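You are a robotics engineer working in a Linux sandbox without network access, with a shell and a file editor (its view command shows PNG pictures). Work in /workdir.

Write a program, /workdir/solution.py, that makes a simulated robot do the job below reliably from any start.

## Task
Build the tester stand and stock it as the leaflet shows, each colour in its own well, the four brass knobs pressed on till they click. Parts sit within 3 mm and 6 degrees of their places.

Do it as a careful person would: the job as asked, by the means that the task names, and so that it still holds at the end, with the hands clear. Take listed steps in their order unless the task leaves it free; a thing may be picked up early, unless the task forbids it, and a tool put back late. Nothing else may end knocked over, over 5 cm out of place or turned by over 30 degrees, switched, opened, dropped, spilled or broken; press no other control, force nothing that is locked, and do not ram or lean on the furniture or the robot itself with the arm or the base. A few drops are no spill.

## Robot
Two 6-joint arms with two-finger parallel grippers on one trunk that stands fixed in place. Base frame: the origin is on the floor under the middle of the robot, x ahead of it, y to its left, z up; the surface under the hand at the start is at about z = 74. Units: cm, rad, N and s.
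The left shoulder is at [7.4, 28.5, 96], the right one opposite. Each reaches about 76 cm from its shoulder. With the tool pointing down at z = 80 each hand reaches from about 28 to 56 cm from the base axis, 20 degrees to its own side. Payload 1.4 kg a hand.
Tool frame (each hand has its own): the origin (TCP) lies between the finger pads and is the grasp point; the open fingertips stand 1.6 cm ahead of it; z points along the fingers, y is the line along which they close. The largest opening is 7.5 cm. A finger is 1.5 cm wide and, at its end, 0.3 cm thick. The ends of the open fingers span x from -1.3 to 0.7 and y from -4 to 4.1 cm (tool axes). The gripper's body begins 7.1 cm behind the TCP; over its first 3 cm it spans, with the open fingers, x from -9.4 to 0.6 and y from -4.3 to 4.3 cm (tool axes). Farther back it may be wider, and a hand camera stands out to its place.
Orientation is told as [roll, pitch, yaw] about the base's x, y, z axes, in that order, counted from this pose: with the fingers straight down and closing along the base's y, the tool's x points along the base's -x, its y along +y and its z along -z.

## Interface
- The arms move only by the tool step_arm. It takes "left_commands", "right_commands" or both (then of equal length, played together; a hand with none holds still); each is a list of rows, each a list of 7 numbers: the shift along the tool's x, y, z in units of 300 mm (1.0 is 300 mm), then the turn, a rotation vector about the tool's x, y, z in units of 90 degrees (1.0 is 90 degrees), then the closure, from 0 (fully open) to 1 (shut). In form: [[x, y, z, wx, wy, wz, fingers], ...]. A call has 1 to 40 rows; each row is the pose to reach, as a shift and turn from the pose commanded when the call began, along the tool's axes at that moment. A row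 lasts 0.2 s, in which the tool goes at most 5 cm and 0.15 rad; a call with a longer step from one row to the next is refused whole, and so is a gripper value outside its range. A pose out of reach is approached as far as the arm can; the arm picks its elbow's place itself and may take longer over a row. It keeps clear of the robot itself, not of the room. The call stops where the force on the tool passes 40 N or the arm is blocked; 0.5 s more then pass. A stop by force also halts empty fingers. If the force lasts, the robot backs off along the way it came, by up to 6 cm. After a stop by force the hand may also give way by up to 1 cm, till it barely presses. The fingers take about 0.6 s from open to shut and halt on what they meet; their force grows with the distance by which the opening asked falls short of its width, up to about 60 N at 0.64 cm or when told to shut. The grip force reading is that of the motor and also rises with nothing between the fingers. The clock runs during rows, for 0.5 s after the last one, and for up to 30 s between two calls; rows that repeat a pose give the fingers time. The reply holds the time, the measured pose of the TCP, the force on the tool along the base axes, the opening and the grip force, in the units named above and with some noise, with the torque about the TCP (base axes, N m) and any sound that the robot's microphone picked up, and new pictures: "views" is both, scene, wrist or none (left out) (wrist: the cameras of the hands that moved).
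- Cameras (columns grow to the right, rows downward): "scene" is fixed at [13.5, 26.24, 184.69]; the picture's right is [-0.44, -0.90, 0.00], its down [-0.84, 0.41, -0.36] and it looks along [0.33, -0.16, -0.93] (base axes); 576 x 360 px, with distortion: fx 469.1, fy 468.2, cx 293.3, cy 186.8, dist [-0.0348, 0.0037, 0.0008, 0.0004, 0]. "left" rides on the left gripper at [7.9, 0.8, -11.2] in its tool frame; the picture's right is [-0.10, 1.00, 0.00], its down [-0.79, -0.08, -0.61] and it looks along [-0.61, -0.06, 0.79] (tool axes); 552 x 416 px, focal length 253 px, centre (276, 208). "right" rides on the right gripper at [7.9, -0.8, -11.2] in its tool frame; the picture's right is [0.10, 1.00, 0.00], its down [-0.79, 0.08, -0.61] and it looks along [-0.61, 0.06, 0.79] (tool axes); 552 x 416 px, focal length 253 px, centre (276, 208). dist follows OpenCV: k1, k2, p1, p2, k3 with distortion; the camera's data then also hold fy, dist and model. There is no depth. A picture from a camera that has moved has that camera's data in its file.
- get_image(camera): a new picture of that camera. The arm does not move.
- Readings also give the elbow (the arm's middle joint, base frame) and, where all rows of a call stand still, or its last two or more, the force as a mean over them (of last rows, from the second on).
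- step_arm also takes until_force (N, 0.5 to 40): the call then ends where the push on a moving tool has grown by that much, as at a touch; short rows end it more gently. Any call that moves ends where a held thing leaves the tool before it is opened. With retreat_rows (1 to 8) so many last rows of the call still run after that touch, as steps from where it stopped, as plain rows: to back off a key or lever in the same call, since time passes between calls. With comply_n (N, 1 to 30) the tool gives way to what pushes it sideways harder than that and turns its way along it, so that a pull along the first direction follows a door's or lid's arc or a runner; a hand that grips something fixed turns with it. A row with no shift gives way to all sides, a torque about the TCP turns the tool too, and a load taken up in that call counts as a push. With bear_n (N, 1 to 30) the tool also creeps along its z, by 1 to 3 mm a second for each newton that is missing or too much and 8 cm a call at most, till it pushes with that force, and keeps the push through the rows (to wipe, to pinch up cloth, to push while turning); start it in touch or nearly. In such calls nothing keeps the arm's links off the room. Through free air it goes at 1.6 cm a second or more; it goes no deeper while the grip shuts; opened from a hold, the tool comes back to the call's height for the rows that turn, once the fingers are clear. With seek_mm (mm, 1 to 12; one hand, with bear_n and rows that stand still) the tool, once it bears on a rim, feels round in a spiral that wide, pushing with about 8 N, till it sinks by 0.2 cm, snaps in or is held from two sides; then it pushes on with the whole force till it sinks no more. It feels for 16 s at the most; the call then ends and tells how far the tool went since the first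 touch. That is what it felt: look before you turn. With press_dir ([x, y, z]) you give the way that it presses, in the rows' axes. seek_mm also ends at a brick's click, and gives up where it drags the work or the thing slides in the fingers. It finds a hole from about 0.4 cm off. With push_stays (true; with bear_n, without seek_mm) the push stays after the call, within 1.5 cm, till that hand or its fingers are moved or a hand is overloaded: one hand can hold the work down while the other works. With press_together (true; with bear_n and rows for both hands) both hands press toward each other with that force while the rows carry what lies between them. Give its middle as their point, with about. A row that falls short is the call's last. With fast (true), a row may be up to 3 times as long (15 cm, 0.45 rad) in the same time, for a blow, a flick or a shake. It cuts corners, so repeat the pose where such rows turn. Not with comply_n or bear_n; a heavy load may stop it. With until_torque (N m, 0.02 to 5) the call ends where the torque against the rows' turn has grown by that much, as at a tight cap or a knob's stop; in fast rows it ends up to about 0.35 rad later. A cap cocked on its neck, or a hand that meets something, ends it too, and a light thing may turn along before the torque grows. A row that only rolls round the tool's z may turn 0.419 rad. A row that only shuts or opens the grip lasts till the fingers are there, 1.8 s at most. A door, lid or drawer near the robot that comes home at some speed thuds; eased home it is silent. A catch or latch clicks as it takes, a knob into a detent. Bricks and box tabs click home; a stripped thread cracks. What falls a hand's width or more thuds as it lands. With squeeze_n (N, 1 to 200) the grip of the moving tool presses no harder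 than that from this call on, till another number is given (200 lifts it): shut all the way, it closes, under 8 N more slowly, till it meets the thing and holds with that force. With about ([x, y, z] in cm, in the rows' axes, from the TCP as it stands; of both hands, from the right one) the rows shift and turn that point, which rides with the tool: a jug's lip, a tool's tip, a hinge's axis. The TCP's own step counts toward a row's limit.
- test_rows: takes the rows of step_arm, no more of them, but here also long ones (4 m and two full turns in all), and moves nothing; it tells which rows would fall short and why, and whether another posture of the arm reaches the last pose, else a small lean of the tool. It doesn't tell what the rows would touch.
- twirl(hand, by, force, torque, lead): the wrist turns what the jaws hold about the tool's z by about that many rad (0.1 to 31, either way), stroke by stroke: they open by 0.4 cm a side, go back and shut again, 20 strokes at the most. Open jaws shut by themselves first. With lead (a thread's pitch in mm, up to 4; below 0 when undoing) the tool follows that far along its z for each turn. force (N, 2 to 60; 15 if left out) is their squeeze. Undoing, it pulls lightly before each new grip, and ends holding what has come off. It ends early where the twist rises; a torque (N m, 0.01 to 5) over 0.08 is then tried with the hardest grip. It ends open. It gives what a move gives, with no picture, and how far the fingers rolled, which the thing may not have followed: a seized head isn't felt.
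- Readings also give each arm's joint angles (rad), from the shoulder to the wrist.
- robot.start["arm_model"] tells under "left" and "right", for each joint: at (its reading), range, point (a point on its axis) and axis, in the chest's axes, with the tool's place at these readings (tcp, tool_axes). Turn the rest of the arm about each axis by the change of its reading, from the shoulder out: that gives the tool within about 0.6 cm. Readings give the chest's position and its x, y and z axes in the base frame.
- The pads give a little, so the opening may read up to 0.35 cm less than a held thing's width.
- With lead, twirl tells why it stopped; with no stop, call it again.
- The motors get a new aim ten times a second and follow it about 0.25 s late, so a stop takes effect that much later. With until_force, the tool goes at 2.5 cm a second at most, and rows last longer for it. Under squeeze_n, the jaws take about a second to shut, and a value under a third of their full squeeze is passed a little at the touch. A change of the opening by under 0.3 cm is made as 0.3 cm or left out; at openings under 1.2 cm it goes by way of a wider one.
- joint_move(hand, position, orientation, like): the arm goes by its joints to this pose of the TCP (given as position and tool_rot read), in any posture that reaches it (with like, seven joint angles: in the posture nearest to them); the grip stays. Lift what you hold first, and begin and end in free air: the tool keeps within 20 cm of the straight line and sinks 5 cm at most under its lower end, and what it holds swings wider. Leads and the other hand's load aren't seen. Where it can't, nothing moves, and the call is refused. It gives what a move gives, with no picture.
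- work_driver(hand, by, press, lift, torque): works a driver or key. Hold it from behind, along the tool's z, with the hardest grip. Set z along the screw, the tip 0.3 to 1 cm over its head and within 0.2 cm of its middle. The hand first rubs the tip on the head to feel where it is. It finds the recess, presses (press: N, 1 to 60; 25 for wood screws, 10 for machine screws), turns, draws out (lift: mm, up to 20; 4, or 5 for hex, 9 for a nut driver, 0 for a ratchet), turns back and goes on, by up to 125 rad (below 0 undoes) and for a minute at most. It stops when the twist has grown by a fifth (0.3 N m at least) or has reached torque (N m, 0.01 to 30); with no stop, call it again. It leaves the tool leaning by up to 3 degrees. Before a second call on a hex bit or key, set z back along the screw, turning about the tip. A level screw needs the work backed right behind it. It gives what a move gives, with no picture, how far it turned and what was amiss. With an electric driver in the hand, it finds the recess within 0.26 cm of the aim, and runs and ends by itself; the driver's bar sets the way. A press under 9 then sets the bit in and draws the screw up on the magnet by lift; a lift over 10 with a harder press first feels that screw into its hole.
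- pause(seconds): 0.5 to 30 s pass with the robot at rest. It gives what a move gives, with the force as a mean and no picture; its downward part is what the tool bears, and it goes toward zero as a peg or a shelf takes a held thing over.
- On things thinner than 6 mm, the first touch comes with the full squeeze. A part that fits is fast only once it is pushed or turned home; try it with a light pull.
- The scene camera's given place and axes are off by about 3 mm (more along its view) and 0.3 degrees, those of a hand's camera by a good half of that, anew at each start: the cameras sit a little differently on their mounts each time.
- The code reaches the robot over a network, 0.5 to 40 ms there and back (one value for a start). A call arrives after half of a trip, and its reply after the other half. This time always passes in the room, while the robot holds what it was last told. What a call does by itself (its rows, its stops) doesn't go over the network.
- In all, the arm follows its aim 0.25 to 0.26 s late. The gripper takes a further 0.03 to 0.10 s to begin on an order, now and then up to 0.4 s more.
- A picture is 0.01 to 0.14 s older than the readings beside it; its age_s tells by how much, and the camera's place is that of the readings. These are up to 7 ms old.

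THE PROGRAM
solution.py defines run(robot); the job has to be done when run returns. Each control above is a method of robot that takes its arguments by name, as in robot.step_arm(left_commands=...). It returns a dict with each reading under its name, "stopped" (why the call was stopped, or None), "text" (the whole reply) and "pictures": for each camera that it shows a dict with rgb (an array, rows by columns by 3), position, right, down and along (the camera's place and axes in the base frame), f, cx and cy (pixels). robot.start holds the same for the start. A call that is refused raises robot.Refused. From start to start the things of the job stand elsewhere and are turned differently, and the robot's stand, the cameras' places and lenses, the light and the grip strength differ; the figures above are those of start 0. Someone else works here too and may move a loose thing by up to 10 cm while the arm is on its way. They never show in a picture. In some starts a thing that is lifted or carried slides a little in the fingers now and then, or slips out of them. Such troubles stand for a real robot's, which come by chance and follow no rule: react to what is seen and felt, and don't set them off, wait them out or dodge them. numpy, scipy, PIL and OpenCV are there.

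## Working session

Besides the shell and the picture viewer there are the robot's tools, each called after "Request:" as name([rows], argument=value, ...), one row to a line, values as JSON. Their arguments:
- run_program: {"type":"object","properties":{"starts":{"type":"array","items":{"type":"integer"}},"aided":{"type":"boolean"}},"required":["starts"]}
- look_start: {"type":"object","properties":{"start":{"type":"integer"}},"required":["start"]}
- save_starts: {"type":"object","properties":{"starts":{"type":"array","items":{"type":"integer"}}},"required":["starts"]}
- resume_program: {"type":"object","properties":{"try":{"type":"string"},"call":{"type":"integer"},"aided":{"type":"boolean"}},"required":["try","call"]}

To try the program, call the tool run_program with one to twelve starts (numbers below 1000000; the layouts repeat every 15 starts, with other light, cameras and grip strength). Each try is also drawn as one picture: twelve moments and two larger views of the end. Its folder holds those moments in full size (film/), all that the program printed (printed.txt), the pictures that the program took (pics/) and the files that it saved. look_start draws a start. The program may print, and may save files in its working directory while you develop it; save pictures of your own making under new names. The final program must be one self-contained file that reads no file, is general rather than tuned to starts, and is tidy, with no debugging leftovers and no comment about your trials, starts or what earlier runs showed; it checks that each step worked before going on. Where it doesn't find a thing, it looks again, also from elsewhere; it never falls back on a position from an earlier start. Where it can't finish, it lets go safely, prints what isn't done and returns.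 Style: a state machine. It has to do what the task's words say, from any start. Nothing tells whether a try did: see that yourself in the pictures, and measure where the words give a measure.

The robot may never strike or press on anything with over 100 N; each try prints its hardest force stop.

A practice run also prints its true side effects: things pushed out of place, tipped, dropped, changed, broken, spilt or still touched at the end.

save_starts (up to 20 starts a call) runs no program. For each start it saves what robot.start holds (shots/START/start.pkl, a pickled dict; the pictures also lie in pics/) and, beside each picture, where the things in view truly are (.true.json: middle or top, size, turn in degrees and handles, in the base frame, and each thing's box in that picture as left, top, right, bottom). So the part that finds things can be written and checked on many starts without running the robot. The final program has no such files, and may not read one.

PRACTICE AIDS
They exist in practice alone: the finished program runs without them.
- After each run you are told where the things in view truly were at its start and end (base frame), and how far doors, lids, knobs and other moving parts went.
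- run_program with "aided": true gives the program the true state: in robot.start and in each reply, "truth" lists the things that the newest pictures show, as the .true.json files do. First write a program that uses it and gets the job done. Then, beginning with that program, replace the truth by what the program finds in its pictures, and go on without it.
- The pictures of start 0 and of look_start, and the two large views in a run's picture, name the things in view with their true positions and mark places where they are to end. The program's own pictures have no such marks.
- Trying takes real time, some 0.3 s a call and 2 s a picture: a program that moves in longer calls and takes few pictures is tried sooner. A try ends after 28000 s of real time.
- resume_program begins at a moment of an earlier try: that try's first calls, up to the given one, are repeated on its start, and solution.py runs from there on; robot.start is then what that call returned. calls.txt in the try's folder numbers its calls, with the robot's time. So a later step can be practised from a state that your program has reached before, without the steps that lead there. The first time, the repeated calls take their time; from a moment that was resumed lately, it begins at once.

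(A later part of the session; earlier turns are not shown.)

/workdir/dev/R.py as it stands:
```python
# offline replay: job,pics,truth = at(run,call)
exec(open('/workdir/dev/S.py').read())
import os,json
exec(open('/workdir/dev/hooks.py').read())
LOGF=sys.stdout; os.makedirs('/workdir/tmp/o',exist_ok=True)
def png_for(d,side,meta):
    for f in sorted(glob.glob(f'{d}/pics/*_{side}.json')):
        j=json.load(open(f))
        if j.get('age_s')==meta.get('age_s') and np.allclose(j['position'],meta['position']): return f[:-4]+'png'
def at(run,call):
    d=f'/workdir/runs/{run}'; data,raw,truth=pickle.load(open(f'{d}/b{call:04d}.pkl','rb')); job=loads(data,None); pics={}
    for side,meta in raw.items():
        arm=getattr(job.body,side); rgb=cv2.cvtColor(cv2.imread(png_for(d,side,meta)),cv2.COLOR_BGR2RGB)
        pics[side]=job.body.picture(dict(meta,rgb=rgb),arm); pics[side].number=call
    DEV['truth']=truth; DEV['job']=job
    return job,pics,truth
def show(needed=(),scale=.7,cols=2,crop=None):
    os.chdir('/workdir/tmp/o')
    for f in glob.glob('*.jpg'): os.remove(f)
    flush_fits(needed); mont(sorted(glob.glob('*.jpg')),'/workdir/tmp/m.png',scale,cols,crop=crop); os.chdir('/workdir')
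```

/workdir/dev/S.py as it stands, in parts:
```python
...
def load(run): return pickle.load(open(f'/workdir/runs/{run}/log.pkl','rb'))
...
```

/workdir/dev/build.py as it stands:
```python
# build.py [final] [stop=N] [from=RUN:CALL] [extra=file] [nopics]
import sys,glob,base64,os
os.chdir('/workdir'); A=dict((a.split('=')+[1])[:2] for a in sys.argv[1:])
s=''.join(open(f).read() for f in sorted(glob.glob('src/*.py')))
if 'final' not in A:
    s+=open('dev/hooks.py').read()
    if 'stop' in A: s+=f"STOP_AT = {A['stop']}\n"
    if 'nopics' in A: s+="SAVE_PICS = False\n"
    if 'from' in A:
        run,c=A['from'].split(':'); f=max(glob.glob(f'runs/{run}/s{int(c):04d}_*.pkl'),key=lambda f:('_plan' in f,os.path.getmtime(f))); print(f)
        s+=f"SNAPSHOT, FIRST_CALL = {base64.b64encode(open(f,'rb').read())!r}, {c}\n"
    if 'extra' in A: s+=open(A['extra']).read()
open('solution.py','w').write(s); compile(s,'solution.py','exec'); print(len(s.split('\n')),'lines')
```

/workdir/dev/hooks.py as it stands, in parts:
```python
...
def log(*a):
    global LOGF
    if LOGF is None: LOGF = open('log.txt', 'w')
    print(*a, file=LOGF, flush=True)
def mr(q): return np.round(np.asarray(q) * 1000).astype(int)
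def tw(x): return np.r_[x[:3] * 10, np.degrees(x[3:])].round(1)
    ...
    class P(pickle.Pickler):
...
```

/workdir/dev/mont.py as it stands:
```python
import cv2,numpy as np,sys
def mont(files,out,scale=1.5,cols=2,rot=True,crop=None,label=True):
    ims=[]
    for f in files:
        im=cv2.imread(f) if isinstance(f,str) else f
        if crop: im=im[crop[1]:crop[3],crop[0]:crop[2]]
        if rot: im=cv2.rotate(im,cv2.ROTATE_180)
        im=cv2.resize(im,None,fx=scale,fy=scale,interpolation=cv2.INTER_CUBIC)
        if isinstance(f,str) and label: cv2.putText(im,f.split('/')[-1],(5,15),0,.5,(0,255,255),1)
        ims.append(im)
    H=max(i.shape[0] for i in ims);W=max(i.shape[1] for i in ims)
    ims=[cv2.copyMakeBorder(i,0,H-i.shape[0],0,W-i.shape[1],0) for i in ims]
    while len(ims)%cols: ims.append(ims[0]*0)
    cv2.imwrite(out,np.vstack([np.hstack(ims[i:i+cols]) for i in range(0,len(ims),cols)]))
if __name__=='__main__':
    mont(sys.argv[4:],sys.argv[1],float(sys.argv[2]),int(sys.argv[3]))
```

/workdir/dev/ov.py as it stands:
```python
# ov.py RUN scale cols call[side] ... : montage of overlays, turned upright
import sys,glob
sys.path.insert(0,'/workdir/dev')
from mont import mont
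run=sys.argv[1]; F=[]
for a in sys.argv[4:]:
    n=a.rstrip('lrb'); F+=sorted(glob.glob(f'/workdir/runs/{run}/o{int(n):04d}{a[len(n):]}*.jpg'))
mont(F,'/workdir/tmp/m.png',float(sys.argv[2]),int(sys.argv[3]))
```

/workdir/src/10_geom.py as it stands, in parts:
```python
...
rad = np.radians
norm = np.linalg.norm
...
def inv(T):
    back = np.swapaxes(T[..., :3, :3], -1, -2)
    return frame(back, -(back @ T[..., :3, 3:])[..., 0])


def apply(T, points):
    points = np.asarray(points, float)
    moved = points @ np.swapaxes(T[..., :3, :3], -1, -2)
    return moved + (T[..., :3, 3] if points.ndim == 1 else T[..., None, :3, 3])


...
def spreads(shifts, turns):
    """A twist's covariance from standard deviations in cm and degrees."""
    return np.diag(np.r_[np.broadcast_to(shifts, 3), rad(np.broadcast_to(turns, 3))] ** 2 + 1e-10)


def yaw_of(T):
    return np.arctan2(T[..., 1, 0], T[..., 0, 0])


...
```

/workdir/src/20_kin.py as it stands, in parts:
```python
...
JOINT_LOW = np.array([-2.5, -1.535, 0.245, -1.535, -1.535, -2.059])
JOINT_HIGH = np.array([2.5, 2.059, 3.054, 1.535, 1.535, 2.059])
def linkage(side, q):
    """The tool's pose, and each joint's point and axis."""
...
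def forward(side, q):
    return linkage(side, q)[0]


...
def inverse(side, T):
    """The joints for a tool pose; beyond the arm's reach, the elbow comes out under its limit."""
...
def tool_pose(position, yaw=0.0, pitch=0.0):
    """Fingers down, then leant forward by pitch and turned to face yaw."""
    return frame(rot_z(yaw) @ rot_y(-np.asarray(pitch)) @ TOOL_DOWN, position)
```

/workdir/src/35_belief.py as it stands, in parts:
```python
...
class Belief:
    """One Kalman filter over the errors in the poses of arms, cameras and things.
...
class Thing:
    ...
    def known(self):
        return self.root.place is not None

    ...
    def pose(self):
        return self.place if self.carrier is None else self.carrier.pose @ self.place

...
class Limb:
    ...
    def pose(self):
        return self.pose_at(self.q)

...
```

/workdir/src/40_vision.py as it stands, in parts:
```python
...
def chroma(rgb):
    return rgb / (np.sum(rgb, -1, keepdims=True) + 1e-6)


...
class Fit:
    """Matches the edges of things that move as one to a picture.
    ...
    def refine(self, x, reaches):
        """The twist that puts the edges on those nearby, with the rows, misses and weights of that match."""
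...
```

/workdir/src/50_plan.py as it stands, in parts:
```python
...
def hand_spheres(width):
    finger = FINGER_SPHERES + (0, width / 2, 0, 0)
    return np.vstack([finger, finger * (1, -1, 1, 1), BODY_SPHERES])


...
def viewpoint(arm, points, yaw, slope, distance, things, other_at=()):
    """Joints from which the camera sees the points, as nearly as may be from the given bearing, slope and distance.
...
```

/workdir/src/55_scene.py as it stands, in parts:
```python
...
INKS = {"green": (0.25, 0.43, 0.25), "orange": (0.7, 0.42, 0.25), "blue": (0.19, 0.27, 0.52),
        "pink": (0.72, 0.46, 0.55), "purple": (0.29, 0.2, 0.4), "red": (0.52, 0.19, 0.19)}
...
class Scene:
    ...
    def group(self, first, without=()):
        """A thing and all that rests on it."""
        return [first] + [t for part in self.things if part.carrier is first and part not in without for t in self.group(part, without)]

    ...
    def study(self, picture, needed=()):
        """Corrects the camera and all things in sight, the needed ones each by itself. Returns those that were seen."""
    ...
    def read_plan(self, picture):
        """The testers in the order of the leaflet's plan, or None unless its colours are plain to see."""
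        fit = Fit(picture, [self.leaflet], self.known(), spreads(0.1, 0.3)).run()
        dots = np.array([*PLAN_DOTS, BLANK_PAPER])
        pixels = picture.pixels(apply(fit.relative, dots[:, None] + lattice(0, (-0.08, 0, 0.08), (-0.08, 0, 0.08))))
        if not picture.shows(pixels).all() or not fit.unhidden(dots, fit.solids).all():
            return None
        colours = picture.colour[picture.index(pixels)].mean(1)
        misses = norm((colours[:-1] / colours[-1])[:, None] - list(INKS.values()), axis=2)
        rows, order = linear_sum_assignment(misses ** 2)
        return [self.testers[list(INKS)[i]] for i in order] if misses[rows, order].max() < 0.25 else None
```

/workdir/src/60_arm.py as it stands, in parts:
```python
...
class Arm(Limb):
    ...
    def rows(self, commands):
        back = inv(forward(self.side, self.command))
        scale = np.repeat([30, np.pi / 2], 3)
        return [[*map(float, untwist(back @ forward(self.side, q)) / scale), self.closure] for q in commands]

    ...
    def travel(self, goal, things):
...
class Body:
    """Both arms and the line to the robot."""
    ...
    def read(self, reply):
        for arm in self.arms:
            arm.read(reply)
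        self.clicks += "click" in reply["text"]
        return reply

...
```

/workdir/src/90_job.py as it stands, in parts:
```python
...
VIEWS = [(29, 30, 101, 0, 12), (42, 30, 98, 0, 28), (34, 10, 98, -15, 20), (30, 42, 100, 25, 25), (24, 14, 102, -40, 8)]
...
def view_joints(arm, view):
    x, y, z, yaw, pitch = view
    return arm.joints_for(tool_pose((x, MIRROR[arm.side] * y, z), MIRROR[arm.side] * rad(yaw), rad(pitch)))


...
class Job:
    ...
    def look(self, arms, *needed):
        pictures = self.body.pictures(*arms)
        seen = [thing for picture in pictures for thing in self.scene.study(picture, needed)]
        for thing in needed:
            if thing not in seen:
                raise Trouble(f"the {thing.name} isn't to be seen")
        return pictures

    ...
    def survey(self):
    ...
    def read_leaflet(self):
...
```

View /workdir/tmp/m.png

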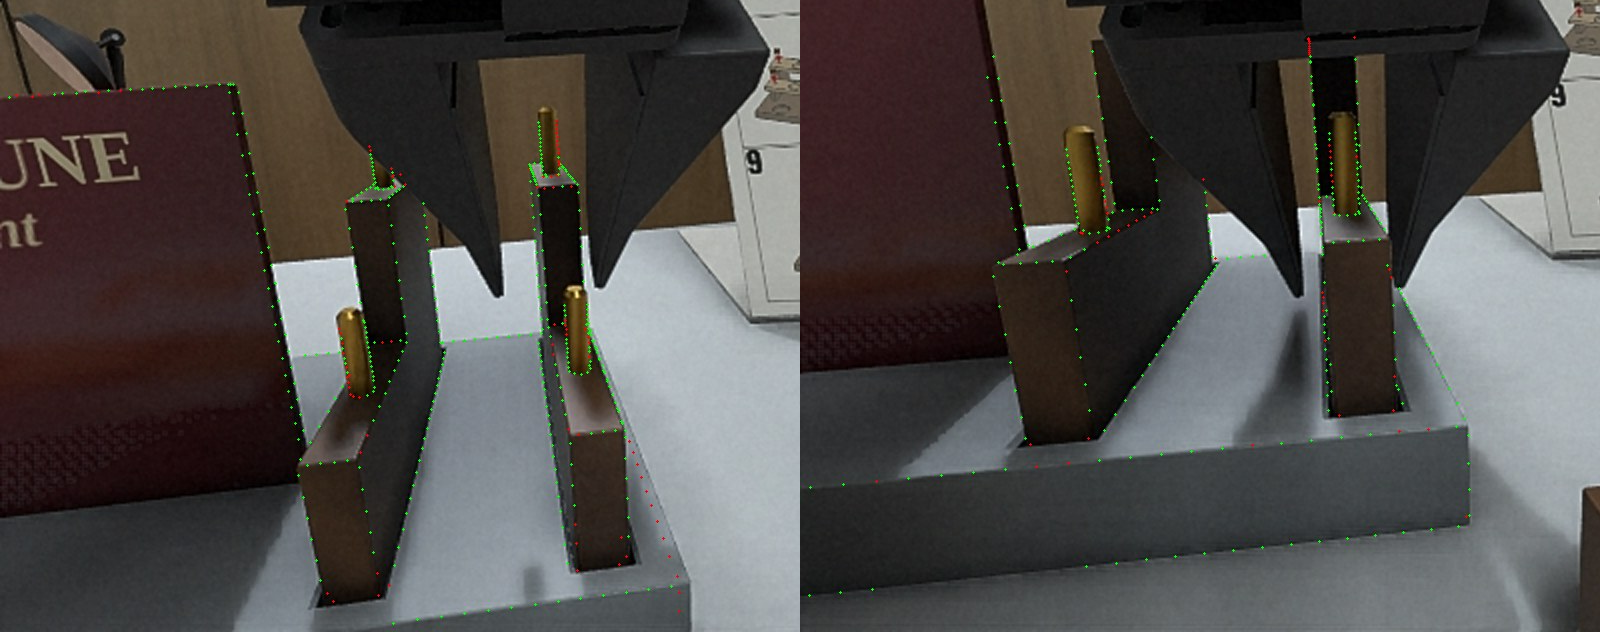

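```bash
cd /workdir && cat > tmp/v2.py <<'E'
exec(open('/workdir/dev/R.py').read())
for run,c in (('016_start6',13),('011_start6',13),('011_start6',18),('016_start6',15)):
    job,pics,truth=at(run,c); pic=pics['left']; sc=job.scene
    for t in sc.panels: t.place=t.seat.place
    f=Fit(pic,sc.group(sc.rack),sc.known()); print(run,c,'prior sd',tw(np.sqrt(np.diag(f.prior))), 'rack est',sc.rack.pose[:3,3],np.degrees(yaw_of(sc.rack.pose)))
    info=np.linalg.inv(f.prior); res=[]
    rng=np.random.default_rng(0); P=f.prior.copy(); f.prior=4*P+spreads(.05,.1)
    for x in rng.multivariate_normal(np.zeros(6),2*P,150):
        x,J,m,w,cl=f.refine(x,(10,6,4,2.5,1.5)); res.append(((cl*np.exp(-.5*(m/.6)**2)).sum()/len(m),np.sqrt(x@info@x),x))
    res.sort(key=lambda r:-r[0])
    for r in res[:30:4]: print('  %.3f %.1f'%r[:2],tw(r[2]))
    f=Fit(pic,sc.group(sc.rack),sc.known()); t=time.time(); f.run(); print('  run',f.share,f.surprise,tw(f.x),time.time()-t)
E
python3 tmp/v2.py
```

```text
016_start6 13 prior sd [3.8 3.3 3.2 0.6 0.5 0.6] rack est [64.37 26.21 74.  ] -0.6568003330007388
  0.588 4.6 [-13.3  -6.5   0.5  -0.9  -0.6   0.3]
  0.587 4.6 [-13.3  -6.5   0.5  -0.9  -0.6   0.3]
  0.586 4.6 [-13.4  -6.5   0.5  -0.9  -0.6   0.3]
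  0.586 4.6 [-13.3  -6.5   0.5  -0.9  -0.6   0.3]
  0.585 4.6 [-13.3  -6.5   0.5  -0.9  -0.6   0.3]
  0.552 4.5 [-13.1  -6.4   0.6  -0.9  -0.4   0.3]
  0.473 4.3 [-12.7  -6.3   0.8  -0.9   0.1   0.3]
  0.397 4.1 [-10.9  -6.4   0.9  -0.5   0.6   0.7]
  run 0.6878980891719745 4.499839744573307 [-13.3  -6.5   0.5  -0.9  -0.6   0.3] 0.1920323371887207
011_start6 13 prior sd [3.5 3.5 3.1 0.6 0.5 0.6] rack est [64.49 26.04 74.  ] -0.9950638841802708
  0.634 4.6 [-11.3  -7.1   0.4  -0.9  -0.9   0.5]
  0.634 4.6 [-11.3  -7.    0.4  -0.9  -0.9   0.5]
  0.633 4.6 [-11.3  -7.    0.4  -0.9  -0.9   0.5]
  0.630 4.5 [-11.3  -7.    0.5  -0.8  -0.8   0.6]
  0.609 4.3 [-11.   -6.9   0.4  -0.8  -0.7   0.5]
  0.436 3.5 [-5.1 -5.5 -1.3 -1.2  0.8 -0.9]
  0.434 3.5 [-5.1 -5.4 -1.3 -1.2  0.8 -0.9]
  0.430 3.5 [-5.1 -5.4 -1.3 -1.2  0.8 -0.9]
  run 0.7118226600985221 4.345442949658957 [-11.3  -7.1   0.4  -0.9  -0.9   0.5] 0.18457698822021484
011_start6 18 prior sd [1.7 1.4 1.5 0.4 0.4 0.4] rack est [64.49 25.83 74.  ] -0.9236917397246155
  0.600 4.4 [-5.1 -3.1  0.4 -0.  -0.5  0.2]
  0.598 4.4 [-5.1 -3.1  0.3 -0.  -0.5  0.2]
  0.597 4.4 [-5.1 -3.1  0.4 -0.  -0.5  0.2]
  0.597 4.4 [-5.1 -3.1  0.4 -0.  -0.5  0.2]
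  0.597 4.4 [-5.1 -3.1  0.4 -0.  -0.5  0.2]
  0.596 4.4 [-5.1 -3.1  0.4 -0.  -0.5  0.2]
  0.596 4.4 [-5.1 -3.1  0.4 -0.  -0.5  0.2]
  0.596 4.4 [-5.1 -3.1  0.4 -0.  -0.5  0.2]
  run 0.7009569377990431 4.169762421330113 [-5.2 -3.1  0.4  0.  -0.6  0.2] 0.09522128105163574
016_start6 15 prior sd [2.8 1.7 2.  0.4 0.5 0.5] rack est [64.52 25.96 74.  ] -0.9023634101336481
  0.463 7.4 [-17.6   0.4   0.9   0.3  -0.1   0.4]
  0.349 7.4 [-14.1   0.6  -1.4  -1.3   0.4  -0.2]
  0.345 5.0 [-7.5  0.8  1.9  1.3  0.4  0.7]
  0.340 5.0 [-7.4  0.7  1.9  1.3  0.4  0.6]
  0.334 5.9 [-11.7   0.7   1.7   1.2   0.5   0.7]
  0.329 7.4 [-10.4   0.5  -3.2  -2.1   0.3   0.4]
  0.324 7.0 [-9.3  0.5 -3.1 -2.   0.3  0.4]
  0.324 3.6 [-2.3  0.3  2.3  1.2 -0.2  0.2]
  run 0.4617737003058104 4.392240471749589 [-12.2   0.4   0.8   0.4   0.    0.5] 0.09514689445495605
```

```bash
cd /workdir && cat dev/truecam.py; ls tmp
```

```text
exec(open('/workdir/dev/R.py').read())
def set_truth(job,T):
    """puts root things at true poses with tiny covariance, camera loose"""
    sc=job.scene; B=job.belief; B.covariance[:]=0; g=lambda n:[t for t in T if t['name'].endswith(n)]; ok=[]
    def tp(t):
        P=flat(*t['centre'][:2],rad(t['yaw']+90)); return P if abs(yaw_of(P))<1.6 else P@frame(rot_z(np.pi))
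    for t in sc.things: B.covariance[t.slot,t.slot]=spreads(.02,.1)
    def put(t,P,s=.05): t.put(None,P,sliding(s,.35)); ok.append(t)
    if g('base'): put(sc.base,tp(g('base')[0]))
    for t in (sc.upper,sc.lower,*sc.testers.values()):
        if g(t.name) and t.carrier is None: put(t,tp(g(t.name)[0]))
    if g('board') and sc.board.carrier is sc.rack: put(sc.rack,tp(g('board')[0])@shift(1.5,-4.2),.1)
    H=[h for h in g('holder')]
    if len(H)==4 and all(h.carrier is sc.tray for h in sc.holders):
        c=np.array([h['centre'][:2] for h in H]); c=c[np.argsort(c[:,1])]; d=c[-1]-c[0]; put(sc.tray,flat(*c.mean(0),np.arctan2(-d[0],d[1]))@shift(-2.2))
    for t in sc.on_table():
        if t not in ok and t.known: t.put(None,t.place,sliding(1.5,3))
    for a in job.arms: B.covariance[a.slot,a.slot]=block_diag(np.eye(6)*1e-10,spreads(.8,2))
    return ok
def truecam(run,call,T0):
    job,P,T=at(run,call); out={}
    ok=set_truth(job,T0)
    for side,pic in P.items():
        arm=getattr(job.body,side); pred=arm.pose; n=0
        for rep in range(2):
          for t in ok:
            f=Fit(pic,job.scene.group(t),job.scene.known())
            if f.count>60:
                f.run()
                if f.share>t.shape.crisp+.03 and f.surprise<5: f.accept(); n+=f.count
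        out[side]=(arm.q,arm.pose@arm.camera.place@inv(nominal_mount(side)),pred,n)
    DEV['fits']=[]
    return out
a.png
a.txt
b.png
b.py
b.txt
c.png
cal.pkl
cal1.py
cal2.py
cal3.py
cal4.py
cams007.pkl
cams5.pkl
camsL.pkl
camsR.pkl
camsR2.pkl
col.py
common.py
dry.py
dry2.py
e_touch.py
err1.py
err2.py
errD.pkl
find1.py
gr.py
j1.py
j2.py
j3.py
k.py
k2.py
lay.py
lay0.pkl
lay1.pkl
lay10.pkl
lay11.pkl
lay2.pkl
lay3.pkl
lay4.pkl
lay5.pkl
lay6.pkl
lay7.pkl
lay8.pkl
lay9.pkl
lf.py
lf2.py
m.png
m0.png
m1.png
m1.py
m2.png
m2.py
m3.png
m3.py
m4.py
m5.py
m6.py
m7.py
m8.py
mask.py
mask_left.png
mask_right.png
o
plan1.py
plan2.py
r1.py
reach.py
rec1.py
rec2.py
stiff.py
t.py
t2.py
top.py
tray.pkl
tri.py
v1.py
v2.py
world.py
x1.py
x1a.py
x1b.py
x2.py
x2a.py
x3.py
x3a.py
x3b.py
x7.py
```

```bash
cd /workdir && cat > tmp/x4.py <<'E'
def PREPARE(job):
    job.survey(); job.read_leaflet(); sc = job.scene; rng = np.random.default_rng(5)
    pickle.dump(job.body.robot.start['truth'], open('truth0.pkl', 'wb'))
    for k in range(30):
        for arm in job.arms:
            for _ in range(20):
                t = rng.choice([sc.base, sc.base, sc.rack, sc.upper, sc.lower] if arm.side == 'left' else [sc.base, sc.base, sc.tray, sc.tray])
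                p = apply(t.pose, rng.uniform(t.shape.low, t.shape.high) * 0.7)[None]
                goal = viewpoint(arm, p, rad(rng.uniform(-50, 50)), rng.uniform(5, 70), rng.uniform(17, 28), sc.known())
                if goal is not None:
                    try: arm.travel(goal, sc.known()); break
                    except Trouble as e: log('trouble', e)
        job.look(job.arms)
    raise Stop
E
python3 dev/build.py extra=tmp/x4.py
```

```text
1899 lines
```

Request:
run_program(starts=[6,12,13,14], aided=true)

```text
start 6: the program ran to its end; ended at 315 s after 93 calls; force stops 0; side effects: none; picture: runs/017_start6/film.png
truly, at the start (base frame, cm): tester stand base middle [45.4, -2.8, 75.2], turned -91.0 degrees; stepped side panel middle [64.0, 20.0, 80.2], turned -91.0 degrees; stepped side panel middle [63.9, 14.5, 80.2], turned -91.0 degrees; plain shelf middle [35.9, 31.2, 74.7], turned -100.0 degrees; slotted shelf middle [51.8, 34.0, 74.7], turned -87.0 degrees; name board middle [62.6, 30.3, 80.6], turned -91.0 degrees; pink tester middle [47.0, -29.7, 78.1], turned 108.0 degrees; purple tester middle [33.3, -22.3, 78.1], turned -101.0 degrees; red tester middle [45.7, -38.5, 78.1], turned 172.0 degrees; green tester middle [33.6, -38.2, 78.1], turned -11.0 degrees; orange tester middle [40.7, -24.4, 78.1], turned 84.0 degrees; blue tester middle [40.0, -30.4, 78.1], turned -36.0 degrees; blotter holder middle [58.2, -26.8, 78.8], turned -79.0 degrees; blotter holder middle [59.0, -31.3, 78.8], turned -79.0 degrees; blotter holder middle [59.9, -35.7, 78.8], turned -79.0 degrees; blotter holder middle [60.8, -40.1, 78.8], turned -79.0 degrees
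truly, at the end (base frame, cm): tester stand base middle [45.4, -2.8, 75.2], turned -91.0 degrees; stepped side panel middle [64.0, 20.0, 80.2], turned -91.0 degrees; stepped side panel middle [63.9, 14.5, 80.2], turned -91.0 degrees; plain shelf middle [30.2, 39.2, 74.7], turned -99.0 degrees; slotted shelf middle [51.8, 34.0, 74.7], turned -87.0 degrees; name board middle [62.6, 30.3, 80.6], turned -91.0 degrees; pink tester middle [47.0, -29.7, 78.1], turned 108.0 degrees; purple tester middle [33.3, -22.3, 78.1], turned -101.0 degrees; red tester middle [45.7, -38.5, 78.1], turned 172.0 degrees; green tester middle [33.6, -38.2, 78.1], turned -11.0 degrees; orange tester middle [40.7, -24.4, 78.1], turned 84.0 degrees; blue tester middle [40.0, -30.4, 78.1], turned -36.0 degrees; blotter holder middle [58.2, -26.8, 78.8], turned -79.0 degrees; blotter holder middle [59.0, -31.3, 78.8], turned -79.0 degrees; blotter holder middle [59.9, -35.7, 78.8], turned -79.0 degrees; blotter holder middle [60.8, -40.1, 78.8], turned -79.0 degrees
.tolist())
    ~~~~~~~~~~~~~~^^^^^^^^^^^^^^^^^^^^^^^^^^^^^^^^^^^^^^^^^^^^^^^^^^^^^^^^^^^^^^^^^^^^^^^^^^^^^^^^^^^^^^^
  File "solution.py", line 1742, in call
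    r = _call(self, control, **kw)
  File "solution.py", line 1463, in call
    return self.read(getattr(self.robot, control)(**arguments))
                     ~~~~~~~~~~~~~~~~~~~~~~~~~~~~^^^^^^^^^^^^^
    return self._answer()
           ~~~~~~~~~~~~^^
Refused: it found no way there; nothing moved

start 12: the program ran to its end; ended at 166 s after 47 calls; force stops 0; side effects: none; picture: runs/017_start12/film.png
truly, at the start (base frame, cm): tester stand base middle [45.1, -3.2, 75.2], turned -100.0 degrees; stepped side panel middle [69.5, 22.2, 80.2], turned -86.0 degrees; stepped side panel middle [69.8, 16.7, 80.2], turned -86.0 degrees; plain shelf middle [35.6, 29.8, 74.7], turned -116.0 degrees; slotted shelf middle [50.3, 31.7, 74.7], turned -86.0 degrees; name board middle [67.4, 32.4, 80.6], turned -86.0 degrees; pink tester middle [46.5, -31.8, 78.1], turned 97.0 degrees; purple tester middle [33.7, -23.7, 78.1], turned -104.0 degrees; red tester middle [48.6, -36.6, 78.1], turned -179.0 degrees; green tester middle [30.3, -29.6, 78.1], turned 33.0 degrees; orange tester middle [42.4, -23.7, 78.1], turned 60.0 degrees; blue tester middle [40.7, -29.6, 78.1], turned -33.0 degrees; blotter holder middle [61.8, -26.8, 78.8], turned -104.0 degrees; blotter holder middle [60.7, -31.2, 78.8], turned -104.0 degrees; blotter holder middle [59.6, -35.6, 78.8], turned -104.0 degrees; blotter holder middle [58.5, -39.9, 78.8], turned -104.0 degrees
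truly, at the end (base frame, cm): tester stand base middle [45.1, -3.2, 75.2], turned -100.0 degrees; stepped side panel middle [69.5, 22.2, 80.2], turned -86.0 degrees; stepped side panel middle [69.8, 16.7, 80.2], turned -86.0 degrees; plain shelf middle [28.6, 30.9, 74.7], turned -118.0 degrees; slotted shelf middle [50.3, 31.7, 74.7], turned -86.0 degrees; name board middle [67.4, 32.4, 80.6], turned -86.0 degrees; pink tester middle [46.5, -31.8, 78.1], turned 97.0 degrees; purple tester middle [33.7, -23.7, 78.1], turned -104.0 degrees; red tester middle [48.6, -36.6, 78.1], turned -179.0 degrees; green tester middle [30.3, -29.6, 78.1], turned 33.0 degrees; orange tester middle [42.4, -23.7, 78.1], turned 60.0 degrees; blue tester middle [40.7, -29.6, 78.1], turned -33.0 degrees; blotter holder middle [61.8, -26.8, 78.8], turned -104.0 degrees; blotter holder middle [60.7, -31.2, 78.8], turned -104.0 degrees; blotter holder middle [59.6, -35.6, 78.8], turned -104.0 degrees; blotter holder middle [58.5, -39.9, 78.8], turned -104.0 degrees
.tolist())
    ~~~~~~~~~~~~~~^^^^^^^^^^^^^^^^^^^^^^^^^^^^^^^^^^^^^^^^^^^^^^^^^^^^^^^^^^^^^^^^^^^^^^^^^^^^^^^^^^^^^^^
  File "solution.py", line 1742, in call
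    r = _call(self, control, **kw)
  File "solution.py", line 1463, in call
    return self.read(getattr(self.robot, control)(**arguments))
                     ~~~~~~~~~~~~~~~~~~~~~~~~~~~~^^^^^^^^^^^^^
    return self._answer()
           ~~~~~~~~~~~~^^
Refused: it found no way there; nothing moved

start 13: the program ran to its end; ended at 39 s after 16 calls; force stops 0; side effects: none; picture: runs/017_start13/film.png
truly, at the start (base frame, cm): tester stand base middle [48.3, -9.6, 75.2], turned -92.0 degrees; stepped side panel middle [66.3, 19.4, 80.2], turned -69.0 degrees; stepped side panel middle [68.3, 14.3, 80.2], turned -69.0 degrees; plain shelf middle [37.5, 26.0, 74.7], turned -103.0 degrees; slotted shelf middle [49.1, 24.5, 74.7], turned -90.0 degrees; name board middle [61.2, 28.5, 80.6], turned -69.0 degrees; pink tester middle [49.0, -35.7, 78.1], turned 89.0 degrees; purple tester middle [30.2, -28.3, 78.1], turned -87.0 degrees; red tester middle [46.4, -40.9, 78.1], turned 169.0 degrees; green tester middle [32.6, -33.5, 78.1], turned -27.0 degrees; orange tester middle [50.0, -29.7, 78.1], turned 72.0 degrees; blue tester middle [40.6, -37.3, 78.1], turned -60.0 degrees; blotter holder middle [62.6, -31.8, 78.8], turned -99.0 degrees; blotter holder middle [62.0, -36.3, 78.8], turned -99.0 degrees; blotter holder middle [61.3, -40.7, 78.8], turned -99.0 degrees; blotter holder middle [60.6, -45.2, 78.8], turned -99.0 degrees
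truly, at the end (base frame, cm): tester stand base middle [48.3, -9.6, 75.2], turned -92.0 degrees; stepped side panel middle [66.3, 19.4, 80.2], turned -69.0 degrees; stepped side panel middle [68.3, 14.3, 80.2], turned -69.0 degrees; plain shelf middle [37.5, 26.0, 74.7], turned -103.0 degrees; slotted shelf middle [49.1, 24.5, 74.7], turned -90.0 degrees; name board middle [61.2, 28.5, 80.6], turned -69.0 degrees; pink tester middle [49.0, -35.7, 78.1], turned 89.0 degrees; purple tester middle [30.2, -28.3, 78.1], turned -87.0 degrees; red tester middle [46.4, -40.9, 78.1], turned 169.0 degrees; green tester middle [32.6, -33.5, 78.1], turned -27.0 degrees; orange tester middle [50.0, -29.7, 78.1], turned 72.0 degrees; blue tester middle [40.6, -37.3, 78.1], turned -60.0 degrees; blotter holder middle [62.6, -31.8, 78.8], turned -99.0 degrees; blotter holder middle [62.0, -36.3, 78.8], turned -99.0 degrees; blotter holder middle [61.3, -40.7, 78.8], turned -99.0 degrees; blotter holder middle [60.6, -45.2, 78.8], turned -99.0 degrees
Traceback (most recent call last):
  File "solution.py", line 1877, in run
    PREPARE(job)
    ~~~~~~~^^^^^
  File "solution.py", line 1886, in PREPARE
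    job.survey(); job.read_leaflet(); sc = job.scene; rng = np.random.default_rng(5)
                  ~~~~~~~~~~~~~~~~^^
  File "solution.py", line 1859, in state
    try: nxt = inner(self)
               ~~~~~^^^^^^
  File "solution.py", line 1618, in read_leaflet
    raise Trouble("can't read the leaflet")
<run_path>.Trouble: can't read the leaflet

start 14: the program ran to its end; ended at 39 s after 16 calls; force stops 0; side effects: none; picture: runs/017_start14/film.png
truly, at the start (base frame, cm): tester stand base middle [51.9, 1.6, 75.2], turned -78.0 degrees; stepped side panel middle [67.3, 30.7, 80.2], turned -68.0 degrees; stepped side panel middle [69.4, 25.6, 80.2], turned -68.0 degrees; plain shelf middle [31.7, 29.2, 74.7], turned -83.0 degrees; slotted shelf middle [48.7, 37.1, 74.7], turned -91.0 degrees; name board middle [62.0, 39.7, 80.6], turned -68.0 degrees; pink tester middle [46.0, -25.5, 78.1], turned 111.0 degrees; purple tester middle [32.5, -20.4, 78.1], turned -86.0 degrees; red tester middle [46.5, -33.5, 78.1], turned 156.0 degrees; green tester middle [30.9, -29.2, 78.1], turned 28.0 degrees; orange tester middle [46.0, -19.5, 78.1], turned 57.0 degrees; blue tester middle [38.9, -19.4, 78.1], turned -72.0 degrees; blotter holder middle [57.0, -22.2, 78.8], turned -82.0 degrees; blotter holder middle [57.6, -26.6, 78.8], turned -82.0 degrees; blotter holder middle [58.2, -31.1, 78.8], turned -82.0 degrees; blotter holder middle [58.8, -35.5, 78.8], turned -82.0 degrees
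truly, at the end (base frame, cm): tester stand base middle [51.9, 1.6, 75.2], turned -78.0 degrees; stepped side panel middle [67.3, 30.7, 80.2], turned -68.0 degrees; stepped side panel middle [69.4, 25.6, 80.2], turned -68.0 degrees; plain shelf middle [31.7, 29.2, 74.7], turned -83.0 degrees; slotted shelf middle [48.7, 37.1, 74.7], turned -91.0 degrees; name board middle [62.0, 39.7, 80.6], turned -68.0 degrees; pink tester middle [46.0, -25.5, 78.1], turned 111.0 degrees; purple tester middle [32.5, -20.4, 78.1], turned -86.0 degrees; red tester middle [46.5, -33.5, 78.1], turned 156.0 degrees; green tester middle [30.9, -29.2, 78.1], turned 28.0 degrees; orange tester middle [46.0, -19.5, 78.1], turned 57.0 degrees; blue tester middle [38.9, -19.4, 78.1], turned -72.0 degrees; blotter holder middle [57.0, -22.2, 78.8], turned -82.0 degrees; blotter holder middle [57.6, -26.6, 78.8], turned -82.0 degrees; blotter holder middle [58.2, -31.1, 78.8], turned -82.0 degrees; blotter holder middle [58.8, -35.5, 78.8], turned -82.0 degrees
Traceback (most recent call last):
  File "solution.py", line 1877, in run
    PREPARE(job)
    ~~~~~~~^^^^^
  File "solution.py", line 1886, in PREPARE
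    job.survey(); job.read_leaflet(); sc = job.scene; rng = np.random.default_rng(5)
                  ~~~~~~~~~~~~~~~~^^
  File "solution.py", line 1859, in state
    try: nxt = inner(self)
               ~~~~~^^^^^^
  File "solution.py", line 1618, in read_leaflet
    raise Trouble("can't read the leaflet")
<run_path>.Trouble: can't read the leaflet
```

```bash
cd /workdir && for s in 13 14; do grep -v travel runs/017_start$s/log.txt | cut -c1-260 | head -22; done; for s in 6 12; do grep -n -B3 -A1 trouble runs/017_start$s/log.txt | cut -c1-360|head -12; done; python3 dev/ov.py 017_start13 0.6 2 10 12; cp tmp/m.png tmp/a.png; python3 dev/ov.py 017_start14 0.6 2 10 12; python3 -c "
import cv2,numpy as np
cv2.imwrite('/workdir/tmp/m.png',np.vstack([cv2.imread('/workdir/tmp/a.png'),cv2.imread('/workdir/tmp/m.png')]))"
```

```text
== c0 t0 SURVEY  (99)
  c1 0.8 l sync n0 dq[ 0 -2  3 -3  1  0] p[26.79 -3.08 96.35] w7.5 F[-1.3, 0.0, -0.2] 
  c3 5.7 r sync n0 dq[0 0 0 0 0 0] p[ 34.05 -36.53  96.12] w7.5 F[0.3, 0.6, 0.7] 
   pic c5 l: ?base 0.98/367/2.2; ?rack 0.91/563/3.9; ?slotted 0.96/314/1.1; ?plain s 0.99/280/0.9; ?easel 0.98/170/8.1
   pic c5 r: ?tray 0.90/415/1.3; ?green t 0.81/124/1.1; ?orange  0.80/127/0.3; ?blue te 0.80/125/3.7; ?pink te 0.87/126/3.3; ?purple  0.84/122/1.4; ?jar 0.90/108/0.6
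   pic c8 l: 
   pic c8 r: 
   pic c8 l: 
   pic c8 r: ?red tes 0.88/126/0.4
== c8 t22 READ_LEAFLET  (99)
   pic c10 r: 
   pic c10 r: !leaflet 0.85/185/0.3
   pic c12 r: 
   pic c12 r: !leaflet 0.82/213/0.2
   pic c14 r: 
   pic c14 r: !leaflet 0.85/184/0.2
   pic c16 r: 
   pic c16 r: !leaflet 0.85/220/0.4
Traceback (most recent call last):
  File "solution.py", line 1877, in run
    PREPARE(job)
    ~~~~~~~^^^^^
== c0 t0 SURVEY  (99)
  c1 0.8 l sync n0 dq[ 0  1 -1  0  0  2] p[27.2   3.06 99.13] w7.5 F[0.5, -0.2, -0.3] 
  c3 5.1 r sync n0 dq[0 0 0 0 0 0] p[ 28.69 -27.39 101.18] w7.5 F[0.3, -0.7, -0.4] 
   pic c5 l: ?base 0.92/382/1.5; ?rack 0.86/509/5.4; ?slotted 0.94/321/0.9; ?plain s 0.97/279/1.0; ?tray 0.82/419/1.1; ?easel 0.90/174/4.2; ?orange  0.63/75/0.6
   pic c5 r: ?green t 0.71/119/2.0; ?blue te 0.78/125/1.0; ?pink te 0.84/126/2.4; ?purple  0.76/123/0.9; ?red tes 0.77/126/1.0; ?jar 0.92/106/2.7
   pic c8 l: 
   pic c8 r: 
== c8 t21 READ_LEAFLET  (99)
   pic c10 r: 
   pic c10 r: !leaflet 0.83/186/0.5
   pic c12 r: 
   pic c12 r: !leaflet 0.90/199/0.7
   pic c14 r: 
   pic c14 r: !leaflet 0.91/183/0.6
   pic c16 r: 
   pic c16 r: !leaflet 0.84/225/0.2
Traceback (most recent call last):
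  File "solution.py", line 1877, in run
    PREPARE(job)
    ~~~~~~~^^^^^
  File "solution.py", line 1886, in PREPARE
    job.survey(); job.read_leaflet(); sc = job.scene; rng = np.random.default_rng(5)
34-  c24 78.9 r travel.follow n35 dq[1240  106 -374  244 1088 2629] p[44.75  3.01 82.65] w7.5 F[-7.1, -8.6, -0.6] 
35-   pic c25 l: 
36-   pic c25 r: 
37:trouble no clear way for the left arm
38-  c26 85.8 l travel.follow n17 dq[  461   428 -1015  1405   235  -307] p[50.31 37.61 86.65] w7.5 F[-6.7, -2.0, -0.5] 
--
44-   pic c31 l: !plain s 0.02/204/0.0; !plain s 0.18/210/2.4
45-   pic c31 r: 
46-  c32 108.0 l travel.follow n32 dq[-1019    64    -5    84 -1014 -2487] p[27.41 21.63 80.66] w7.5 F[1.9, 0.6, 1.2]  left hand out of reach, approached as far as the arm can: row 21 (row 21: the arm would meet the robot's body; short by 0.7 cm and 0.087 rad)
47:trouble the left arm fell short
48-  c33 108.8 l sync n0 dq[ 2 -2  0  0 -4 -5] p[27.5  21.67 80.7 ] w7.5 F[1.0, 0.3, 1.1] 
--
40-  c28 93.9 r travel.follow n35 dq[1231   69 -293  151 1091 2635] p[45.12  1.58 82.58] w7.49 F[-6.0, -7.1, 0.1] 
41-   pic c29 l: 
42-   pic c29 r: 
43:trouble no clear way for the left arm
44-  c30 100.6 l travel.follow n17 dq[ 312  235 -679 1272  173 -418] p[48.52 34.9  86.26] w7.49 F[-9.1, -3.1, -0.3] 
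--
58-   pic c41 l: 
59-   pic c41 r: !jar 0.56/106/0.5
60-  c42 147.5 l travel.follow n12 dq[ -81  265 -792  764    0 -247] p[41.25 -3.91 89.29] w7.49 F[-6.3, 7.8, -2.4] 
61:trouble no clear way for the right arm
62-  c43 154.9 r travel.follow n19 dq[ -208  -199   269  -442  -510 -1345] p[ 53.   -28.67  84.87] w7.49 F[8.9, 2.3, -0.1] 
--
```

View /workdir/tmp/m.png

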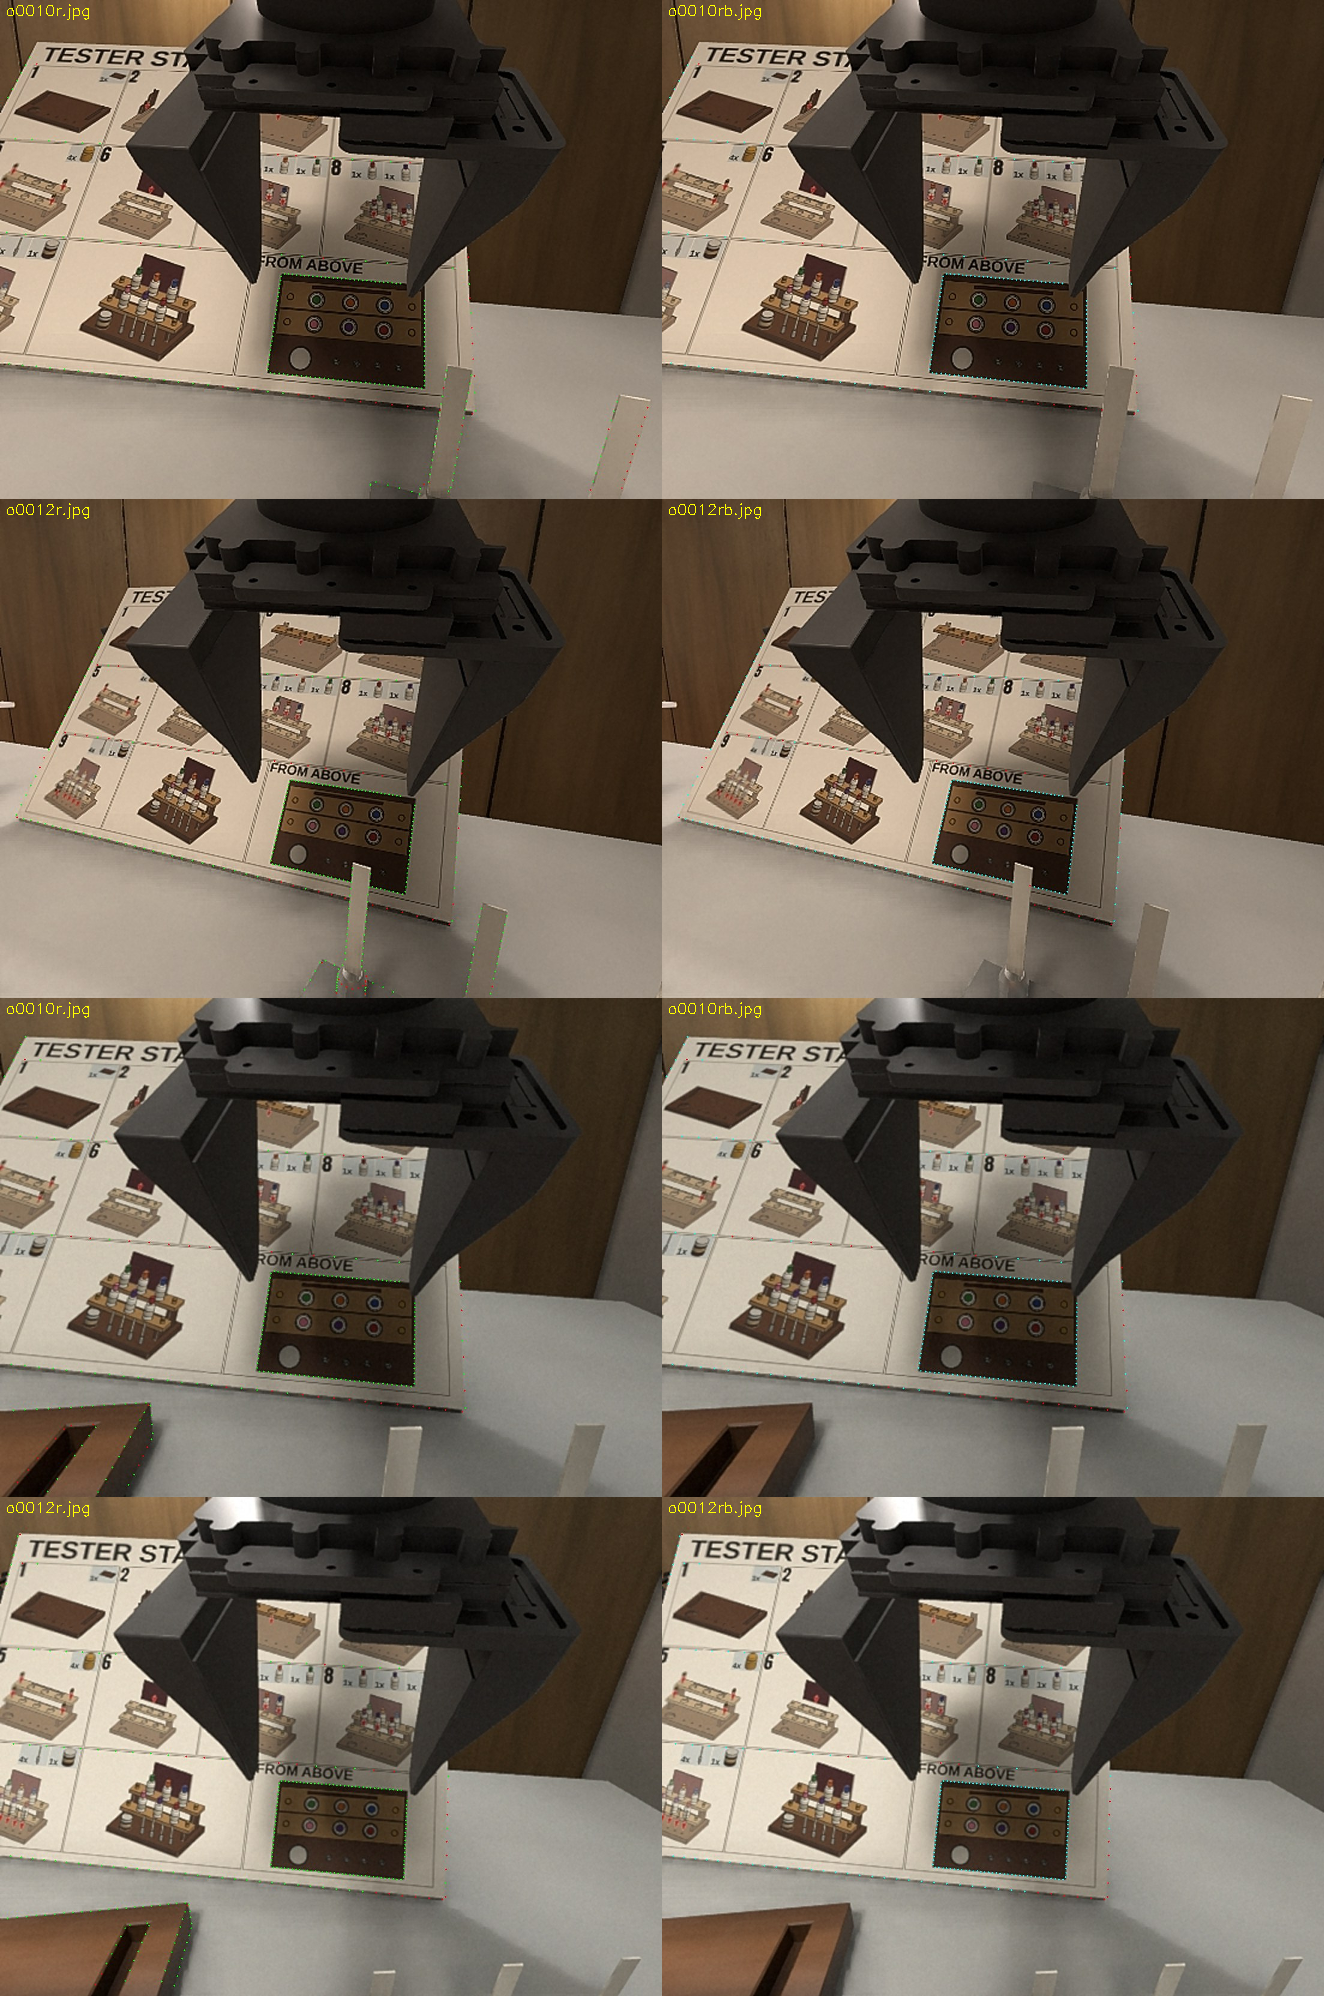

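```bash
cd /workdir && python3 - <<'E'
p='src/55_scene.py'; s=open(p).read()
s=s.replace('''        misses = norm((colours[:-1] / colours[-1])[:, None] - list(INKS.values()), axis=2)''','''        misses = norm(chroma(colours[:-1] / colours[-1])[:, None] - chroma(np.array(list(INKS.values()))), axis=2)''')
s=s.replace("misses[rows, order].max() < 0.25","misses[rows, order].max() < 0.11")
open(p,'w').write(s)
E
cat > tmp/v3.py <<'E'
exec(open('/workdir/dev/R.py').read())
lsa=linear_sum_assignment
def linear_sum_assignment(m):
    r,c=lsa(m); print('   ',c,np.sqrt(m[r,c])); return r,c
for run,c in (('017_start13',10),('017_start13',12),('017_start14',10),('017_start14',12),('017_start6',10),('017_start12',10)):
    job,pics,truth=at(run,c); pic=list(pics.values())[0]; job.scene.study(pic); job.scene.read_plan(pic)
for s in (6,12):
    for r in pickle.load(open(f'runs/017_start{s}/rec.pkl','rb')):
        for side in ('left','right'):
            for l in r['r']['text'].split('\n'):
                if l.startswith(side+' hand out'):
                    q=r['q'][side]; T=forward(side,q); H=hand_spheres(7.5); P=apply(T,H[:,:3]); i=(P[:,0]-H[:,3]).argmin()
                    print(s,r['n'],l[50:],mr(q),'tcp',T[:3,3],'rearmost',P[i],H[i],'cam',apply(T,(8.9,0,-12.3)),'wrist',linkage(side,q)[0+1][3:5].ravel())
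E
python3 tmp/v3.py
```

```text
    [0 1 2 3 4 5] [0.07 0.08 0.03 0.02 0.04 0.07]
    [0 1 2 3 4 5] [0.04 0.06 0.02 0.01 0.01 0.09]
    [0 1 2 3 4 5] [0.05 0.09 0.04 0.02 0.05 0.08]
    [0 1 2 3 4 5] [0.01 0.02 0.   0.01 0.01 0.05]
    [0 1 2 3 4 5] [0.05 0.06 0.03 0.02 0.04 0.  ]
    [0 1 2 3 4 5] [0.04 0.05 0.02 0.02 0.03 0.05]
6 32 rm can: row 21 (row 21: the arm would meet the robot's body; short by 0.7 cm and 0.087 rad) [ -642   137  2439   498  -460 -1026] tcp [26.92 19.35 80.61] rearmost [15.47 12.59 87.93] [  8.9   0.  -12.3   2.6] cam [15.47 12.59 87.93] wrist [ 25.05  15.75 104.68  25.45  15.45  97.3 ]
6 46 rm can: row 35 (row 35: the arm would meet the robot's body; short by 0.4 cm and 0.0 rad) [-1346   254  2130   476  -848 -1347] tcp [23.19 -1.86 86.84] rearmost [ 8.08 -2.92 87.85] [  8.9   0.  -12.3   2.6] cam [ 8.08 -2.92 87.85] wrist [ 12.66   0.92 107.88  13.12  -1.08 100.77]
6 90 rm can: row 27 (row 27: the arm would meet the other arm; short by 1.4 cm and 0.0 rad) [-1471   616  1560   731  -809 -1455] tcp [ 19.5  -14.33  87.  ] rearmost [  4.42 -14.34  88.8 ] [  8.9   0.  -12.3   2.6] cam [  4.42 -14.34  88.8 ] wrist [ 10.07 -10.61 108.56  10.24 -12.33 101.36]
6 92 rm can: row 5 (row 5: the arm would meet the robot's body; short by 0.8 cm and 0.0 rad) [-1535   399  1902   686  -811 -1550] tcp [16.38 -7.47 86.66] rearmost [ 1.33 -7.52 88.63] [  8.9   0.  -12.3   2.6] cam [ 1.33 -7.52 88.63] wrist [  7.24  -4.49 108.45   7.28  -5.63 101.14]
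12 46 arm can: row 25 (row 25: the arm would meet the robot's body; short by 2.4 cm and 0.0 rad) [1196   21 2479  131  711  893] tcp [24.84 -4.67 85.59] rearmost [ 9.84 -6.52 87.05] [  8.9   0.  -12.3   2.6] cam [ 9.84 -6.52 87.05] wrist [ 14.06  -9.51 106.34  15.38  -6.15  99.88]
```

```bash
cd /workdir && cat > tmp/x5.py <<'E'
def run(robot):
    belief = Belief(); body = Body(robot, belief); out = []
    for a in body.arms: a.travel(view_joints(a, VIEWS[0]), [])
    body.right.travel(view_joints(body.right, (30, 50, 101, 35, 12)), [])
    a = body.left
    for z in (79, 86, 100):
        for y in (45, 35, 25, 15, 5, -5):
            for yaw, pitch in ((0, 15), (0, -15), (-40, 15), (40, 15), (0, 40)):
                xs = np.arange(38, 9, -1.0)
                P = tool_pose(np.c_[xs, y + 0 * xs, z + 0 * xs], rad(yaw), rad(pitch)); Q = inverse('left', P)
                ok = np.cumprod((Q > JOINT_LOW + .03).all(1) & (Q < JOINT_HIGH - .03).all(1)).astype(bool)
                if ok.sum() < 3: continue
                path = list(np.linspace(a.command, Q[0], 7)[1:-1]) + list(Q[ok])
                try: r = robot.test_rows(left_commands=a.rows(path))
                except robot.Refused as e: log(z, y, yaw, pitch, 'refused', e); continue
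                out.append((z, y, yaw, pitch, path, r['text']))
    pickle.dump(out, open('x5.pkl', 'wb'))
E
python3 dev/build.py extra=tmp/x5.py
```

```text
1902 lines
```

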